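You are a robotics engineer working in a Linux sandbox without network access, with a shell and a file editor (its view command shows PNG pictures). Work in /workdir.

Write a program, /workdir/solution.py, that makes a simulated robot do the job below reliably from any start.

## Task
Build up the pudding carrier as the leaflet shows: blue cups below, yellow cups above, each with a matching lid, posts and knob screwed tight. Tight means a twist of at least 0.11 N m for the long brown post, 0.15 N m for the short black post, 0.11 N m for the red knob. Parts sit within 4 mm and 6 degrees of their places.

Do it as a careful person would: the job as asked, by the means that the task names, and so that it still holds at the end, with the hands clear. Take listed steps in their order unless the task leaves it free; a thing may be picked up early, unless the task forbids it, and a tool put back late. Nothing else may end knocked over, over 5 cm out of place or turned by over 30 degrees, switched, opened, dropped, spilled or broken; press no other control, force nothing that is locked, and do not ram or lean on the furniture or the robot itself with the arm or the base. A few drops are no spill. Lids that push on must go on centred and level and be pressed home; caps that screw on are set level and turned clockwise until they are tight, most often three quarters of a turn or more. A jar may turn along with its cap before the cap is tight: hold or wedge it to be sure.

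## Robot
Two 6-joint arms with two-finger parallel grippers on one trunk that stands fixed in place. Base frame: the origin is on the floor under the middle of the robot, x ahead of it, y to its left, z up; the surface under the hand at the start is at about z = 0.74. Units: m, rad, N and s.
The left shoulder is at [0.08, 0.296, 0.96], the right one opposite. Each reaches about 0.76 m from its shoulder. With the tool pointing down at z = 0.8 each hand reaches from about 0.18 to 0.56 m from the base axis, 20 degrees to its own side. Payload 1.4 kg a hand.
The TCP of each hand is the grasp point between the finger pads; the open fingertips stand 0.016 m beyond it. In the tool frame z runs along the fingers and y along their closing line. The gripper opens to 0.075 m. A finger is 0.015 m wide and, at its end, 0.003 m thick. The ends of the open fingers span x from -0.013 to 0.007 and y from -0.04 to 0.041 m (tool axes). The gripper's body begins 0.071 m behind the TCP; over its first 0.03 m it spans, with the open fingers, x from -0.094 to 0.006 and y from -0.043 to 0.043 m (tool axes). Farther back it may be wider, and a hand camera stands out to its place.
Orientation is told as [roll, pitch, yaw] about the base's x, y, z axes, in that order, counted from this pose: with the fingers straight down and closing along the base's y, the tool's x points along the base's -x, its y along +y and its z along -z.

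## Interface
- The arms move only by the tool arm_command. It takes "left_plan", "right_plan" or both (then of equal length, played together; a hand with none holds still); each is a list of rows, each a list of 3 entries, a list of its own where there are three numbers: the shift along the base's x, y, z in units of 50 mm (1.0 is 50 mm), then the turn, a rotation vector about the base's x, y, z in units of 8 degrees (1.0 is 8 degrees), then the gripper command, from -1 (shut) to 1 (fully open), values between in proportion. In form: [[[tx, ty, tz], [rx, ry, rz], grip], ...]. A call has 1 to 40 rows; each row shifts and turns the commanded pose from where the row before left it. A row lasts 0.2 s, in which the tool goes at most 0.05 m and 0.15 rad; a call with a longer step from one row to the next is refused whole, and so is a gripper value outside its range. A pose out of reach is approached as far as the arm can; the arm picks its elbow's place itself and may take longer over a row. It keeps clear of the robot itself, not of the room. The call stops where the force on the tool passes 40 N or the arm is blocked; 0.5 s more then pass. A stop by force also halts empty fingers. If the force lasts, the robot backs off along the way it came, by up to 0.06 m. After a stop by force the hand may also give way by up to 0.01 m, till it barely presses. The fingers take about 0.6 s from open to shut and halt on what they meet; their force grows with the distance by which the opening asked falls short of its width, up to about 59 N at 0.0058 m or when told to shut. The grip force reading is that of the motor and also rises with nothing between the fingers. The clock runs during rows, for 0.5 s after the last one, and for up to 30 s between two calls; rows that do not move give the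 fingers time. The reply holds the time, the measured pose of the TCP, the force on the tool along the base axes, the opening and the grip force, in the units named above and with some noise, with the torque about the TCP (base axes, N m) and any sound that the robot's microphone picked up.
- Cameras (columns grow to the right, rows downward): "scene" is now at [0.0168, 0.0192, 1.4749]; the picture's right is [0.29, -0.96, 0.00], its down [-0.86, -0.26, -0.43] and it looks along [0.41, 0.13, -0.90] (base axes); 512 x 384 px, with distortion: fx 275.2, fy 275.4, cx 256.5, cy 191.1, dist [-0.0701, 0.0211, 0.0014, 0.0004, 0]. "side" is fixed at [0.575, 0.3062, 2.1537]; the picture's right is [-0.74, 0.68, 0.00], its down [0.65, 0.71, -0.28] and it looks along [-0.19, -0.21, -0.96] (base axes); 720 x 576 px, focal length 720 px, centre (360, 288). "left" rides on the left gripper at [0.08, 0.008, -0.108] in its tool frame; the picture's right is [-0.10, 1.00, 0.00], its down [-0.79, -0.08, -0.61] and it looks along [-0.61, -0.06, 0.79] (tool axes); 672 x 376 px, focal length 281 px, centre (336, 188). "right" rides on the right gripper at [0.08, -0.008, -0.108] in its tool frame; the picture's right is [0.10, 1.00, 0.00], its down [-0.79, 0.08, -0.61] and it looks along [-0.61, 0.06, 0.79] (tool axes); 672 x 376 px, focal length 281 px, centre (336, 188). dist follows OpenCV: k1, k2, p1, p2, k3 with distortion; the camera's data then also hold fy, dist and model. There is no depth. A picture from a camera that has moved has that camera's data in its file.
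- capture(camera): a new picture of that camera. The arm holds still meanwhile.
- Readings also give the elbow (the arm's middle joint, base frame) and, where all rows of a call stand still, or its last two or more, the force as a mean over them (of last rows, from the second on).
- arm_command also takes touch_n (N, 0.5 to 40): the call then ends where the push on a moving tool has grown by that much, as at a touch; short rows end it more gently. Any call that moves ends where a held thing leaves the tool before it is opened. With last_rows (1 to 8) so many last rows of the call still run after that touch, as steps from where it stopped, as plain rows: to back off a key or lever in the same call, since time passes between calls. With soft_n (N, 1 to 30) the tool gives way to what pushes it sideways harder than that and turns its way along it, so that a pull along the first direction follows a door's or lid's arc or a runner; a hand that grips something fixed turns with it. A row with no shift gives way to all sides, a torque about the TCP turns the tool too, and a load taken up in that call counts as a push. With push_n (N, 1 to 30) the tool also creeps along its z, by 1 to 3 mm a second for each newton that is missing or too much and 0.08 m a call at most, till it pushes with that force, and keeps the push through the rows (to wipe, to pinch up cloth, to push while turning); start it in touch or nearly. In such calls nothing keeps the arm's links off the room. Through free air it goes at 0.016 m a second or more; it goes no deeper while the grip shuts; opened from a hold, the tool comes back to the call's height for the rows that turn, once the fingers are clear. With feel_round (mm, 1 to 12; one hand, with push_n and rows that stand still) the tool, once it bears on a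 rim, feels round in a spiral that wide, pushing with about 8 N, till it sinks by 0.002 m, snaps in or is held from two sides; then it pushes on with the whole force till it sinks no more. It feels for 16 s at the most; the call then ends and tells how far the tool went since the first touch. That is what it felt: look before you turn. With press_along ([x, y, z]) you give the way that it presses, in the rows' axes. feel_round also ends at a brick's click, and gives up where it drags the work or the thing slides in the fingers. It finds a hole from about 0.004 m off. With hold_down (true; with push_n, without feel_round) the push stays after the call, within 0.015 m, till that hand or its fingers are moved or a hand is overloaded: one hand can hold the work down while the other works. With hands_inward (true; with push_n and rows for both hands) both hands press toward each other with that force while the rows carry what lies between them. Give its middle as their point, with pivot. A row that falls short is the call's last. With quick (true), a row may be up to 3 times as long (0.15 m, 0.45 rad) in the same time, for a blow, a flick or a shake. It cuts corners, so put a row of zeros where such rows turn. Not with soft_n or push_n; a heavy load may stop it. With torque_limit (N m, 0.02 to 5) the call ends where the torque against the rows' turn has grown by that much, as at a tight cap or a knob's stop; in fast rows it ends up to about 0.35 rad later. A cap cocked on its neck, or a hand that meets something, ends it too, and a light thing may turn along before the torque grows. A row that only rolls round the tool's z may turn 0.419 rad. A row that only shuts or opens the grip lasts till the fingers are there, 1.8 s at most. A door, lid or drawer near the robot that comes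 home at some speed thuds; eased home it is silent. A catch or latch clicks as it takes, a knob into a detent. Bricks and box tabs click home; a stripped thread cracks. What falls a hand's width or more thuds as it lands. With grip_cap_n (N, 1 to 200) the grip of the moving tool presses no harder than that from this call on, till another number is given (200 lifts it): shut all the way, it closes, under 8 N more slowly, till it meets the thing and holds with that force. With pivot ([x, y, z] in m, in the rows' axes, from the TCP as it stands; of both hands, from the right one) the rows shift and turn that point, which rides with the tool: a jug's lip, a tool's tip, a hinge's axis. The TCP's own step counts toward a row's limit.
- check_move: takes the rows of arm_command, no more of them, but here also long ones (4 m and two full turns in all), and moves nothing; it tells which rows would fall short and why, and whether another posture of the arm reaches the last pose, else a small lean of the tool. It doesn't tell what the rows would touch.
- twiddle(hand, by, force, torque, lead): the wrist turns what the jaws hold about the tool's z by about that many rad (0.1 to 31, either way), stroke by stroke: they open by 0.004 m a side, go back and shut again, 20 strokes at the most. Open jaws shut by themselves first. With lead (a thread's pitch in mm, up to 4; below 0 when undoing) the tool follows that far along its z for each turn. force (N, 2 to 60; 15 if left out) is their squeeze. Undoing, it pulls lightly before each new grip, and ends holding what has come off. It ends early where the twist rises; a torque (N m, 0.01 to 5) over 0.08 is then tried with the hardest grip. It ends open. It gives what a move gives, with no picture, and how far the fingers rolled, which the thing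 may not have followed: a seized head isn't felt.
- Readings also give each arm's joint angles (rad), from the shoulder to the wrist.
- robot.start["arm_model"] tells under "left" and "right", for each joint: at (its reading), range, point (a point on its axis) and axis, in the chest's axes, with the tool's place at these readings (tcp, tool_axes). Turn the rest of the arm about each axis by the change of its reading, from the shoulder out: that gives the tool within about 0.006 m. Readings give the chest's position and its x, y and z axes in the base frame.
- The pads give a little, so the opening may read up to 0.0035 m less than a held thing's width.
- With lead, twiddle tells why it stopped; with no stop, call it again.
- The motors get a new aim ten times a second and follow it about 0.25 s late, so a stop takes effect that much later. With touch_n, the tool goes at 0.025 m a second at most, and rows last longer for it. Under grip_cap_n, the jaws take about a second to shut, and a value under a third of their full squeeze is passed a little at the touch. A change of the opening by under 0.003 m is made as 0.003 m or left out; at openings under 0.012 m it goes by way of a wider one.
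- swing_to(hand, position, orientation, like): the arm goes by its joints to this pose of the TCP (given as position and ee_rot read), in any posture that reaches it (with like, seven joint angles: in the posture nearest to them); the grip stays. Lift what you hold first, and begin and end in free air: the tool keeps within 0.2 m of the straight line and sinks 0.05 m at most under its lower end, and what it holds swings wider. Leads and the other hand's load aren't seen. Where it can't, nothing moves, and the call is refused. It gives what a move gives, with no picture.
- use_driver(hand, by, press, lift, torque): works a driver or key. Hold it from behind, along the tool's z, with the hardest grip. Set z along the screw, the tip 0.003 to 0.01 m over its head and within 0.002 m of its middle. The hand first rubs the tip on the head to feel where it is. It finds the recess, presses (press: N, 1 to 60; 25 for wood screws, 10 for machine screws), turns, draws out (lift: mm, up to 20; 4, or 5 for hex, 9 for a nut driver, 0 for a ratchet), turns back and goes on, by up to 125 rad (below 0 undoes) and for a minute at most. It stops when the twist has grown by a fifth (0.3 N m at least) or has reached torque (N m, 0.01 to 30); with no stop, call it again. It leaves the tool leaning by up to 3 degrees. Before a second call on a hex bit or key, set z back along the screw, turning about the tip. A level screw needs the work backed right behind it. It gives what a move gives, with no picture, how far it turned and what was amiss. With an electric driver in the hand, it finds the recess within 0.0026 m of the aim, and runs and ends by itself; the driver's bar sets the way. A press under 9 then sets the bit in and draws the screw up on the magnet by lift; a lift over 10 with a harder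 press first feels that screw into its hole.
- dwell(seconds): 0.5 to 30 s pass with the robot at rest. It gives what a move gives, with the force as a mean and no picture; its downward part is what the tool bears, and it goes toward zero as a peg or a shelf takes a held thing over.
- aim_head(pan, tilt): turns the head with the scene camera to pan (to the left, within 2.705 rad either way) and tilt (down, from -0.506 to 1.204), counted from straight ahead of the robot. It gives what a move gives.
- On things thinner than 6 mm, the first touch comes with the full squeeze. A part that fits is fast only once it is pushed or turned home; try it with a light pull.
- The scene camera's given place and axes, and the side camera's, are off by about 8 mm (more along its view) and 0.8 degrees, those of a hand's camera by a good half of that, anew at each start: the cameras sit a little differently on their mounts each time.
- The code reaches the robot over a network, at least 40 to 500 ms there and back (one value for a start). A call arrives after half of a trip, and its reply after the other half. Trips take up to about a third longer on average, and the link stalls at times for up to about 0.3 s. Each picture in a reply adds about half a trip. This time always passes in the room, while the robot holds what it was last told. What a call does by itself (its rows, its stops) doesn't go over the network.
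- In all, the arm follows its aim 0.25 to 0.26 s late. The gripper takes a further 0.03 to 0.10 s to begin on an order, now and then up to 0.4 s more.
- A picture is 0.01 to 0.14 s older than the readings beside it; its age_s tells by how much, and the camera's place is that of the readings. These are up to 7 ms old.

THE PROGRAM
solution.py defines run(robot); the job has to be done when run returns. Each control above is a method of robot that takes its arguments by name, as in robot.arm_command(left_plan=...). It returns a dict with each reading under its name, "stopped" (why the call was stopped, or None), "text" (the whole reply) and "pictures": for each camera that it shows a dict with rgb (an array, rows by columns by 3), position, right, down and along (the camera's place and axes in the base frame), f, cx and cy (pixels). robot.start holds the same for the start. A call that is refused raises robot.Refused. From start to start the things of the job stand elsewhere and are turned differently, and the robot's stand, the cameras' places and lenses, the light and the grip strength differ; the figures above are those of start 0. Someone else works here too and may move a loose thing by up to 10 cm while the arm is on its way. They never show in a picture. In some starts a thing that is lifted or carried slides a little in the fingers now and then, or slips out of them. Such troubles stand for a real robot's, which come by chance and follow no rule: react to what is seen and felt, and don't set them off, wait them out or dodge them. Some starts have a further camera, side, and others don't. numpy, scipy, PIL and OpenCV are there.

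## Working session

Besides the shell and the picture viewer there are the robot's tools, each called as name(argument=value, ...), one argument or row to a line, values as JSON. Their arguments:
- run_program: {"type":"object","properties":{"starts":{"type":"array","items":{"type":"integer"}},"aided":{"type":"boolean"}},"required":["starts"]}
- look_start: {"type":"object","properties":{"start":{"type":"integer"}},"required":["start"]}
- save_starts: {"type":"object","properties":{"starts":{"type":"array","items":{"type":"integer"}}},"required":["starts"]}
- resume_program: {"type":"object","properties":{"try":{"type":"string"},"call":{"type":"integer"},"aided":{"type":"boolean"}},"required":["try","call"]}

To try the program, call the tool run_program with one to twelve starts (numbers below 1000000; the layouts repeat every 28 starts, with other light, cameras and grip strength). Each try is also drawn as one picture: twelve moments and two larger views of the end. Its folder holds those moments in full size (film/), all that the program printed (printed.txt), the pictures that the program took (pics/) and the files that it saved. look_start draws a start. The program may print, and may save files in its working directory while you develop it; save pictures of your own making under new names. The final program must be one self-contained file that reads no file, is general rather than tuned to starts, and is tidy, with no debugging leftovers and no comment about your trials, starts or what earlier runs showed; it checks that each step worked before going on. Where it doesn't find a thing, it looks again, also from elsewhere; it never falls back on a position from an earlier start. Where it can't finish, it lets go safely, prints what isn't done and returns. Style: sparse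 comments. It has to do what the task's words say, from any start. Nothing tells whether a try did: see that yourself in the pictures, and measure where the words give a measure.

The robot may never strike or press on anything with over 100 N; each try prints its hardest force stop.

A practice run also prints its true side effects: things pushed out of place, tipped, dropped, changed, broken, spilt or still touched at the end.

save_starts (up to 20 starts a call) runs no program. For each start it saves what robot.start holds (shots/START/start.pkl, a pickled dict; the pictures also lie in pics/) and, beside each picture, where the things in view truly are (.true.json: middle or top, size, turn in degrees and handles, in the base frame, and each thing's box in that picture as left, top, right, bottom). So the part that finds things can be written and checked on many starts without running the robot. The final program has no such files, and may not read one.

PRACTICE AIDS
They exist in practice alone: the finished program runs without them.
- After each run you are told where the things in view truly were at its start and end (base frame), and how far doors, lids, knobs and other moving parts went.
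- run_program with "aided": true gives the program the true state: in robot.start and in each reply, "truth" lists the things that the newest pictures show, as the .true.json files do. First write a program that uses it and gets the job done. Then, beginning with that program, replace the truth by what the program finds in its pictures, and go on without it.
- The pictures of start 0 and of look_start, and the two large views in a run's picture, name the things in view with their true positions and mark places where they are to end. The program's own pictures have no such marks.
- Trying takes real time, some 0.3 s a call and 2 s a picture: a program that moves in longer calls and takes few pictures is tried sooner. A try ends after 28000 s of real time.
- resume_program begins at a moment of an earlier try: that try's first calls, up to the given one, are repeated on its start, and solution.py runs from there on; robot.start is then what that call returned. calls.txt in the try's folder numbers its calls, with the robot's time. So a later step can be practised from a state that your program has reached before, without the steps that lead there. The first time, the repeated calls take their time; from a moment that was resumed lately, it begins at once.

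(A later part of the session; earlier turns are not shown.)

```bash
cd /workdir; ls; wc -l src/*.py; cat stub.py
```

```text
crop.py
e1.py
ed.py
lib0.py
m.py
mont.py
pics
runs
shots
solution.py
src
start0
stub.py
t.py
t_cal.py
t_cal2.py
t_cal3.py
t_cal3h.py
t_cal4.py
t_col.py
t_fing.py
t_fit.py
t_fr.py
t_hand.py
t_kin.py
t_n1.py
t_n10.py
t_n2.py
t_n3.py
t_n4.py
t_n5.py
t_n6.py
t_n7.py
t_n8.py
t_n9.py
t_or.py
t_p1.py
t_p2.py
t_p3.py
t_p4.py
t_p5.py
t_shapefit.py
t_shapes.py
t_tp.py
t_tq.py
t_tr.py
t_v1.py
t_v2.py
t_v3.py
t_v9.py
t_w1.py
t_w2.py
tools_dump.py
tools_dump2.py
v
    80 src/body.py
    34 src/dev.py
    26 src/devlog.py
    34 src/devview.py
    28 src/exp0.py
   201 src/geo.py
   130 src/geo_old.py
   130 src/handle.py
   186 src/job.py
   188 src/kin.py
   120 src/look.py
   144 src/move.py
    52 src/parts.py
   366 src/plan.py
   102 src/screw.py
   177 src/see.py
    94 src/see0.py
   445 src/world.py
  2537 total
import sys; sys.path.insert(0,'/workdir/src')
from job import *
from dev import *
def run(robot):
    robot=Dev(robot); J=Job(robot)
    try: J.build()
    except Exception: say(traceback.format_exc()); print(traceback.format_exc())
```

```bash
cd /workdir; cat src/job.py
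```

```text
from screw import *

SETBACKS = 8


class Place:
    """A place in the carrier, on the thing in the place under it. rim: the height of a rim round it; tip: that of a stud
    through it; twist and force: the torque and the grip that a screwed part is tightened with."""

    def __init__(self, name, under=None, offset=(0, 0, 0), rim=0.0, tip=0.0, twist=0.0, force=0.0):
        self.name, self.under, self.offset, self.rim, self.tip, self.twist, self.force = name, under, offset, rim, tip, twist, force
        self.thing, self.tight, self.tries = None, False, 0

    def site(self):
        return (self.under.thing.pose if self.under.thing else self.under.site()) @ pose(None, self.offset)

    @property
    def done(self):
        return self.thing is not None and (self.tight or not self.twist)

    def errors(self):
        """How far its thing is off sideways and in height, how it leans and, if that matters, how it is turned."""
        D, fold = inv(self.site()) @ self.thing.pose, 2 * np.pi / (self.thing.kind.folds or np.inf)
        turn = (np.arctan2(D[1, 0], D[0, 0]) + fold / 2) % fold - fold / 2 if fold else 0.0
        return np.array([np.hypot(*D[:2, 3]), D[2, 3], tilt_of(D), turn])

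    def holds(self, distance, angle):
        aside, above, lean, turn = np.abs(self.errors())
        return aside < distance and above < (0.0025 if self.done else 0.007) and max(lean, turn) < angle


def leaflet(base):
    """The places in the order of the leaflet, those of a kind together."""
    def level(colour, plate, height):
        cups = [Place(colour + " cup", plate, (*centre / 1000, height), rim=0.0065) for centre in RING_CENTRES]
        return cups + [Place(colour + " lid", cup, (0, 0, 0.036), rim=0.006) for cup in cups]

    tier = Place("tier", base, (0, 0, 0.085), tip=0.032)
    return [Place("long post", base, (0, 0, 0.013), tip=0.012, twist=0.15, force=32), *level("blue", base, 0.013),
            tier, *level("yellow", tier, 0.003),
            Place("short post", base, (0, 0, 0.105), tip=0.012, twist=0.19, force=40),
            Place("knob", base, (0, 0, 0.169), tip=0.012, twist=0.15, force=24)]


class Job(Fitter):
    def __init__(self, robot):
        super().__init__(robot)
        self.ground = Place("base")
        self.places, self.reachable = leaflet(self.ground), {}

    def next_place(self):
        """Of the places of a kind, the far ones are filled first."""
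        empty = [p for p in self.places if not p.done]
        return max((p for p in empty if p.name == empty[0].name), key=lambda p: p.site()[0, 3], default=None)

    def outlook(self, thing):
        """The last place that a thing may go to, and the things as they will stand by then."""
        empty = [p for p in self.places if not p.thing]
        last = max(i for i, p in enumerate(empty) if p.name == thing.kind.name)
        return empty[last].site(), self.world.things + [Thing(KINDS[p.name], p.site(), None) for p in empty[:last]]

    def look_ahead(self):
        """Puts aside whatever the growing carrier would put out of reach."""
        for thing in self.loose(*(p.name for p in self.places if not p.thing)):
            if thing in self.world.things and np.linalg.norm(thing.middle - self.reachable.get(thing, 0)) > 0.01:
                self.reachable[thing] = thing.middle
                with self.planner.imagining(self.outlook(thing)[1]):
                    cost = self.planner.taking_cost(thing)
                if cost > 3.5 and np.linalg.norm(thing.middle - self.base.middle) < 0.25 and self.planner.taking_cost(thing) + 0.5 <= cost:
                    say("stage", thing.kind.name, thing.middle, cost)  #dev
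                    del self.reachable[thing]
                    self.move_aside(thing)

    def move_aside(self, thing):
        thing, leg = self.take(thing, lambda t: self.route(t, *self.outlook(t)))
        self.set_down(self.drives[leg.hand], thing, lambda: leg.end)
        self.look(leg.hand)

    def route(self, thing, goal, later=None):
        leg = self.planner.route(thing, goal, later)
        if not leg:
            raise Setback(f"the {thing.kind.name} can't be gripped where it lies")
        return leg

    def bring(self, place):
        """Gets a part into a hand, held so that it can be left at its place."""
        for _ in range(5):
            if not self.loose(place.name):
                self.search(place.name)
            goal = place.site()
            thing, leg = self.take(min(self.loose(place.name), key=self.planner.taking_cost), lambda t: self.route(t, goal))
            if leg.end is goal:
                return self.drives[leg.hand], thing
            self.set_down(self.drives[leg.hand], thing, lambda: leg.end)
            self.look(leg.hand)
        raise Setback(f"the {place.name} can't be got into the right grip")

    def fill(self, place):
        drive, thing = self.bring(place)
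        if place.tip:
            self.slide_on(drive, thing, place.site, place.tip, 0.0037 * bool(place.twist), place.under.thing)
        else:
            self.set_down(drive, thing, place.site, place.rim, place.under.thing)
            self.jostled(0.0005, 0.005, 0.05)
        place.thing, place.tries = thing, place.tries + 1
        self.check(drive.hand, place)

    def check(self, hand, place):
        """Looks whether a part has come to sit in its place; if it hasn't, it counts as loose again."""
        thing, limits = place.thing, (0.003, 4 * DEGREE) if place.tries < 3 else (0.004, 6 * DEGREE)
        self.look(hand)
        seen = self.seen(thing)
        say("  set", place.name, seen, getattr(thing.fit, "score", 0), place.errors() * (1000, 1000, 57.3, 57.3), (thing.pose - place.site())[:3, 3] * 1000)  #dev
        if not (seen and place.holds(*limits)):
            self.look_anew(hand, thing)
            seen = seen or self.seen(thing)
            say("  again", self.seen(thing), getattr(thing.fit, "score", 0), place.errors() * (1000, 1000, 57.3, 57.3))  #dev
        if not (seen and place.holds(*limits)):
            self.vacate(place, seen)
            raise Setback(f"the {place.name} doesn't sit in its place")
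        self.seat(place)

    def seat(self, place):
        """What sits in its place is level, and a stud centres it."""
        sideways, height = 0.0004 if place.tip else 1, 0.0005 if place.done else 1
        self.world.pin(place.thing, place.under.thing, pose(None, place.offset), [sideways, sideways, height, 0.006, 0.006, 9])

    def vacate(self, place, seen):
        thing, place.thing, place.tight = place.thing, None, False
        self.world.hand_over(thing, None)
        if not seen:
            self.missed_at = thing.middle
            self.world.forget(thing)

    def recover(self):
        """Empties the hands and gets them clear."""
        for hand, drive in self.drives.items():
            thing = self.planner.held_by(hand)
            if thing:
                drive.send([], 3, touching=True, expect=[""])
                self.look(hand)
                if self.seen(thing) or drive.arm.width > thing.held_width - 0.004:
                    drive.follow(self.planner.lifting(hand, LIFT), speed=GENTLE)
                    self.put_aside(drive, thing)
                    continue
                self.missed_at = thing.middle
                self.world.forget(thing)
            if drive.grip == -1:
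                drive.open(opening_for(drive.arm.width))
            if self.planner.clearance(hand, drive.arm.q[None], drive.arm.width)[0] < 0.012:
                self.withdraw(drive)

    def step(self):
        """Does the next thing that there is to do; tells whether there was one."""
        if self.ground.thing is None:
            self.survey()
            self.ground.thing = self.base
            return True
        place = self.next_place()
        if place is None:
            return False
        if place.thing is None:
            self.look_ahead()
            self.fill(place)
        else:
            self.screw(place.thing, place.twist, place.force)
            place.tight = True
            self.seat(place)
        return True

    def build(self):
        troubled, setbacks = False, 0
        while setbacks < SETBACKS:
            try:
                if troubled:
                    self.recover()
                troubled = False
                if not self.step():
                    break
                self.robot.checkpoint(self)  #dev
            except (Setback, self.robot.Refused) as setback:
                print("Setback:", setback)
                say("SETBACK", setback)  #dev
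                troubled, setbacks = True, setbacks + 1
        for hand in SIDE:
            self.park(hand)
```

```bash
cd /workdir; cat src/screw.py src/handle.py src/look.py
```

```text
from handle import *

TURNING, TIGHTENING, SNUG = (0.03, 0.11), (0.008, 0.025), 0.06


class Fitter(Handler):
    """Slides parts over studs and screws them tight."""

    @property
    def base(self):
        return self.world.of("base")[0]

    def jostled(self, shift, turn, tip=0.005):
        """The base isn't fixed, and the tier tips on its stud: whatever touches the carrier may move them."""
        self.world.loosen(self.base, [shift, shift, 0], [0, 0, turn])
        for tier in self.world.of("tier"):
            if tier.placed:
                self.world.loosen(tier, [0.0002, 0.0002, 0.0005], [tip, tip, turn])

    def slide_on(self, drive, thing, site, tip, rest, parent):
        """Lowers a held thing over a stud whose tip is that high over the pose site(), to the height rest, and lets go."""
        tool = self.hover(drive, thing, site, tip + 0.018)
        for _ in range(6):
            drive.go(tool(tip + 0.006))
            self.check_hold(drive, thing)
            left = drive.home_in(tool(tip + 0.004), thing.T[:3, 3], (0.0009, 0.0009, 0.0025), 6)
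            say("  over", left * 1000, np.sqrt(np.diag(self.world.spread(thing, parent))) * 1000, "turn", between(site(), thing.pose)[3:] / DEGREE)  #dev
            for height in sorted({max(tip - 0.012, rest - 0.004), rest - 0.004}, reverse=True):
                drive.go(tool(height), SLOW, touching=True)
                short = (thing.pose - site())[2, 3] - max(height, rest)
                say("  slid", (thing.pose - site())[:3, 3] * 1000, "turn", between(site(), thing.pose)[3:] / DEGREE)  #dev
                if short > 0.004:
                    break
            else:
                self.jostled(0.001, 0.005)
                self.let_go(drive, thing, parent)
                return
            self.jostled(0.001, 0.005)
        raise Setback(f"the {thing.kind.name} doesn't go over its stud")

    def screw(self, thing, twist, force):
        """Turns a thing down its stud stroke by stroke, till it stands a twist."""
        strokes = Strokes(self, thing)
        for _ in range(45):
            if strokes.make(0, strokes.span, TURNING, force / 2, SNUG) and self.tighten(strokes, twist, force):
                self.withdraw(strokes.drive)
                return
        raise Setback(f"the {thing.kind.name} doesn't come tight")

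    def tighten(self, strokes, twist, force):
        return all(strokes.make(strokes.span / 2 - 0.2, 0.4, TIGHTENING, force, twist) for _ in range(2))


class Strokes:
    """One hand's strokes round an upright part on the carrier; angles count clockwise."""

    def __init__(self, fitter, thing):
        (low, high, self.width), self.fitter, self.thing = thing.kind.bands[0], fitter, thing
        way = fitter.planner.strokes(thing, (low + high) / 2, self.width)
        if not way:
            raise Setback(f"there is no room to turn the {thing.kind.name}")
        hand, first, self.span = way
        say("screw", thing.kind.name, hand, self.span / DEGREE, 180 - tilt_of(first) / DEGREE)  #dev
        self.first, self.drive, self.opening = shifted(first, -thing.pose[:3, 3]), fitter.drives[hand], self.width + 0.014
        self.turned = 0  #dev
        fitter.park(other_than(hand))
        fitter.travel(hand, self.drive.arm.joints(backed(self.tools(0), STAND_OFF))[0], self.opening)
        fitter.look(hand)
        self.drive.go(self.tools(0))

    def tools(self, angles):
        return shifted(swung(self.first, (0, 0, 0), -np.asarray(angles)), self.thing.pose[:3, 3])

    @property
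    def angle(self):
        return self.span / 2 - log_rot(self.drive.arm.tool[:3, :3] @ self.tools(self.span / 2)[:3, :3].T)[2]

    def swing(self, end, speed, drift=0.0, **options):
        T = shifted(self.tools(np.linspace(self.angle, end, 30)), np.linspace(0, 1, 30)[:, None] * drift)
        return self.drive.follow(self.drive.arm.joints(T)[0], speed=speed, **options)

    def look(self):
        self.fitter.look(self.drive.hand, [t for t in self.fitter.world.things if t.placed or t is self.fitter.base])

    def make(self, start, angle, speed, force, limit):
        """One stroke, which also eases the base back to where it stood; tells whether the torque passed the limit."""
        fitter, drive = self.fitter, self.drive
        if abs(self.angle - start) > 0.04:
            self.swing(start, BRISK)
        self.look()
        drive.home_in(self.tools(start), within=(0.0015, 0.0015, 0.002), tries=3)
        if abs(drive.close(force) - self.width) > 0.005:
            raise Setback(f"the grip missed the {self.thing.kind.name}")
        homeward = np.clip((fitter.planner.home - fitter.base.pose[:3, 3]) * (1, 1, 0), -0.002, 0.002) * (speed is TURNING)
        stopped = self.swing(start + angle, speed, homeward, torque_limit=limit, touching=True, expect=[""])
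        reached, reply = self.angle - start, drive.reply  #dev
        drive.open(self.opening)
        fitter.jostled(0.0015, 0.03)
        fitter.world.loosen(self.thing, [0.0002, 0.0002, 0.0004], [0.003, 0.003, 0])
        self.look()
        self.turned += reached; fitter.robot.stroke(fitter, self, limit, reached, stopped, reply)  #dev
        return bool(stopped) and "torque" in stopped
from look import *


def gap_between(A, B):
    """How far apart two poses of a round thing are, and by what angle their axes differ."""
    return np.linalg.norm(A[:3, 3] - B[:3, 3]), np.arccos(np.clip(A[:3, 2] @ B[:3, 2], -1, 1))


class Handler(Scout):
    """Takes things up and sets them down."""

    def refind(self, thing, camera):
        """Looks at a thing again; it may turn out to lie elsewhere."""
        middle = thing.middle
        self.look(camera)
        if thing in self.world.things:
            return thing
        near = [t for t in self.loose(thing.kind.name) if np.linalg.norm(t.middle - middle) < 0.13]
        if not near:
            self.missed_at = middle
            raise Setback(f"the {thing.kind.name} has gone from its place")
        return min(near, key=lambda t: np.linalg.norm(t.middle - middle))

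    def take(self, thing, plan):
        """Takes a thing up by the leg that plan(thing) gives; returns the thing and the leg."""
        for _ in range(5):
            leg, planned = plan(thing), thing.pose
            say("take", thing.kind.name, leg.hand, thing.middle, "cost", leg.cost, "tilt", tilt_of(thing.pose) / DEGREE, "tool", leg and 180 - tilt_of(thing.pose @ leg.hold) / DEGREE, leg and leg.end[:3, 3])  #dev
            drive = self.drives[leg.hand]
            self.park(other_than(leg.hand))
            self.travel(leg.hand, drive.arm.joints(backed(thing.pose @ leg.hold, STAND_OFF))[0], leg.opening)
            for distance in (0.022, 0):
                seen = self.refind(thing, leg.hand)
                shift, lean = gap_between(seen.pose, planned)
                if seen is not thing or shift > 0.012 or lean > 0.25 or (not distance and shift > 0.005 and leg.cost > REGRASP_COST + 4):
                    thing = seen
                    if not distance:
                        self.withdraw(drive)
                    break
                drive.go(backed(thing.pose @ leg.hold, distance))
            else:
                self.grasp(drive, thing, leg)
                return thing, leg
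        raise Setback(f"the {thing.kind.name} doesn't stay where it is")

    def grasp(self, drive, thing, leg):
        world, arm = self.world, drive.arm
        left = drive.home_in(thing.pose @ leg.hold, within=(0.002, 0.002, 0.0015), tries=3)
        width = drive.close(thing.kind.force)
        say("  closed", width * 1000, "left", left * 1000)  #dev
        if not -0.005 < width - leg.width < 0.003:
            drive.open(leg.opening)
            world.loosen(thing, 0.005, 0.15)
            self.withdraw(drive)
            self.look(leg.hand)
            raise Setback(f"the grip missed the {thing.kind.name}")
        thing.taken_from, thing.held_width = thing.pose, width
        world.hand_over(thing, arm)
        self.centre_in_hand(thing, leg.hold)
        drive.follow(self.planner.lifting(leg.hand, LIFT), speed=GENTLE)
        self.check_hold(drive, thing)

    def centre_in_hand(self, thing, hold):
        """The shutting fingers shift a thing to their middle and square it to their pads."""
        band = np.array([0, 0, apply(hold, (0, 0, 0.006))[2]])
        point, axis = apply(thing.T, band), thing.T[:3, 2]
        R = exp_rot(np.cross(axis, unit(axis * (1, 0, 1)))) @ thing.T[:3, :3]
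        thing.T = pose(R, point * (1, 0, 1) - R @ band)
        lever = adjoint(pose(None, band))
        self.world.P[thing.slot, thing.slot] += lever @ spread_of(0.0012, [0.04, 0.04, 0.04 * bool(thing.kind.folds)]) @ lever.T

    def check_hold(self, drive, thing):
        """Measures how a thing sits in the hand, and that it still does."""
        self.look(drive.hand)
        if not self.seen(thing) and drive.arm.width < thing.held_width - 0.004:
            raise Setback(f"the {thing.kind.name} has slipped from the fingers")
        say("  in hand", self.seen(thing), getattr(thing.fit, "score", 0), between(np.eye(4), thing.T) * 1000, np.sqrt(np.diag(self.world.spread(thing, drive.arm))) * 1000)  #dev

    def withdraw(self, drive):
        """Draws an empty hand back or up, whichever leaves it more room."""
        paths = [path for path in (drive.straight(backed(drive.arm.tool, 0.045)), self.planner.lifting(drive.hand, 0.045)) if path is not None]
        rooms = [np.minimum(self.planner.clearance(drive.hand, path, drive.arm.width), 0.003).mean() for path in paths]
        drive.follow(paths[np.argmax(rooms)], speed=GENTLE, expect=["reach"])

    def let_go(self, drive, thing, parent=None):
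        drive.open(opening_for(drive.arm.width))
        self.world.hand_over(thing, parent)
        self.withdraw(drive)
        self.world.loosen(thing, 0.002, [0.05, 0.05, 0.03 * bool(thing.kind.folds)])

    def hover(self, drive, thing, site, height):
        """Brings a held thing over the pose site(); gives a function for the tool's pose with the thing some height over it."""
        goal = self.planner.leaving(drive.hand, thing, site(), height)
        if goal is None:
            raise Setback(f"the {thing.kind.name} can't be set down as it is held")
        turn = inv(site()) @ goal

        def tool(height):
            return shifted(site() @ turn, height * UP) @ inv(thing.T)

        self.travel(drive.hand, drive.arm.joints(tool(height))[0])
        self.check_hold(drive, thing)
        return tool

    def set_down(self, drive, thing, site, rim=0.0, parent=None):
        """Lowers a held thing to the pose site(), past a rim of some height, and lets go."""
        tool = self.hover(drive, thing, site, rim + 0.022)
        for last in (False, False, True):
            drive.go(tool(rim + 0.006))
            self.check_hold(drive, thing)
            if rim:
                left = drive.home_in(tool(rim + 0.004), thing.T[:3, 3], (0.0012, 0.0012, 0.003), 5)
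                say("  over", left * 1000)  #dev
            drive.go(tool(-0.002), SLOW, touching=True)
            if (thing.pose - site())[2, 3] > 0.002:
                drive.go(tool(-0.005), SLOW, touching=True)
            say("  down", (thing.pose - site())[:3, 3] * 1000)  #dev
            if (thing.pose - site())[2, 3] < (0.008 if last or not rim else 0.003):
                self.let_go(drive, thing, parent)
                return
        raise Setback(f"the {thing.kind.name} doesn't go down into its place")

    def put_aside(self, drive, thing):
        """Gets a held thing out of the hand, on to a free spot or back to where it was."""
        for T in [*self.planner.resting_poses(thing), thing.taken_from]:
            if self.planner.leaving(drive.hand, thing, T, 0.022) is not None:
                self.set_down(drive, thing, lambda: T)
                self.look(drive.hand)
                return
        raise Setback(f"there is nowhere to put the {thing.kind.name}")
from plan import *
from devview import say  #dev


class Scout:
    """Gets the arms about and keeps the picture of the world up to date."""

    def __init__(self, robot):
        self.robot, self.world = robot, World()
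        self.drives = {hand: Drive(robot, self.world, hand) for hand in SIDE}
        self.planner, self.missed_at = Planner(self.world), None

    def loose(self, *names):
        return [t for t in self.world.things if t.kind.name in names and t.parent is None and t.sightings]

    def seen(self, thing):
        return thing.seen_at == self.world.clock

    def look(self, camera, only=None):
        view = self.world.observe(camera, self.robot.capture(camera=camera)["pictures"][camera], only)
        self.robot.drawn(self.world, view)  #dev
        return view

    def parked(self, hand):
        return np.abs(self.world.arms[hand].q - self.planner.parked[hand]).max() < 0.06

    def park(self, hand):
        if not self.parked(hand):
            self.travel(hand, self.planner.parked[hand], make_way=False)

    def travel(self, hand, q, width=None, make_way=True):
        """Takes an arm through free air to the readings q, with the other arm out of the way if need be."""
        drive = self.drives[hand]
        span = max(drive.arm.width, width or 0)
        paths = self.planner.transit(hand, q, span)
        if make_way and (paths is None or len(paths) > 3) and not self.parked(other_than(hand)):
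            self.park(other_than(hand))
            paths = self.planner.transit(hand, q, span)
        if paths is None:
            raise Setback(f"no free way for the {hand} arm")
        drive.follow(*paths)
        if width and abs(width - drive.opening) > 0.001:
            drive.open(width)

    def view_from(self, hand, point, distances, dislike=None, skip=(), only=None):
        """Looks at a point with a hand's camera; tells whether there was a place to do so from."""
        for q in self.planner.viewpoints(hand, point, distances, dislike, skip)[:3]:
            if self.planner.transit(hand, q, self.world.arms[hand].width) is not None:
                self.travel(hand, q, make_way=False)
                self.look(hand, only)
                return True
        return False

    def look_anew(self, hand, thing):
        """Looks at a thing from another side than the hand's camera has now."""
        last = unit(thing.middle - self.world.arms[hand].camera.pose[:3, 3])
        return self.view_from(hand, thing.middle, [0.18, 0.22, 0.27], lambda sight: 2 * (sight @ last) ** 8, [thing])

    def overview(self, pan=0.0, tilt=1.05):
        self.robot.aim_head(pan=pan, tilt=tilt)
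        return self.look("scene")

    def survey(self):
        """Finds the base and the parts. The same pictures tell where the arms truly are."""
        world, planner = self.world, self.planner
        for camera in ("scene", "left", "right"):
            world.observe(camera, self.robot.start["pictures"][camera])
        for hand in SIDE:
            self.park(hand)
        for pan in (0.0, 0.5, -0.5):
            view = self.overview(pan)
            if world.of("base"):
                break
        planner.map_paper(view)
        for hand, side in SIDE.items():
            for x, y, far, heading in ((0, 0, 0.26, 0), (0.08, 0.25, 0.27, -0.5), (-0.1, 0.3, 0.26, 0.5), (-0.12, 0.05, 0.25, -0.9), (0, 0, 0.2, -0.8)):
                wish = np.array([np.cos(heading), side * np.sin(heading), -1.3])
                self.view_from(hand, planner.base + (x, side * y, 0.02), [far, far + 0.03], lambda sight: 3 * (1 - sight @ unit(wish)), world.things)
            self.confirm(hand)
            self.park(hand)
        if not world.of("base"):
            raise Setback("the base is nowhere to be seen")
        planner.home = planner.base

    def nearer_hand(self, point):
        return "left" if point[1] > 0 else "right"

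    def confirm(self, hand):
        """Takes a closer look at what has only been glimpsed on a hand's side."""
        tried = []
        while True:
            unsure = [t for t in self.world.things if t.sightings < 2 and t.parent is None and self.nearer_hand(t.middle) == hand
                      and sum(np.linalg.norm(t.middle - p) < 0.03 for p in tried) < 2]
            if not unsure:
                return
            thing = min(unsure, key=lambda t: np.linalg.norm(t.middle - self.world.arms[hand].tool[:3, 3]))
            tried.append(thing.middle)
            self.look_anew(hand, thing)

    def search(self, name):
        """Looks for a loose thing of some kind, first round where one was missed and then all over the work area."""
        if self.missed_at is not None:
            centre, self.missed_at = np.r_[self.missed_at[:2], BOARD], None
            for far, step in ((0.24, (0, 0, 0)), (0.3, (-0.06, 0.06, 0)), (0.3, (0.06, -0.06, 0))):
                self.view_from(self.nearer_hand(centre), centre + step, [far, far + 0.04], None, self.world.things)
                if self.loose(name):
                    return
        for hand in SIDE:
            self.park(hand)
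        self.overview()
        for hand, side in SIDE.items():
            self.confirm(hand)
            for x, y in itertools.product((-0.15, 0.02, 0.17), (0.08, 0.27, 0.46)):
                if not self.loose(name):
                    self.view_from(hand, self.planner.base + (x, side * y, 0.01), [0.22, 0.26, 0.3], None, self.world.things)
                    self.confirm(hand)
            if self.loose(name):
                return
            self.park(hand)
        raise Setback(f"no {name} is to be seen")
```

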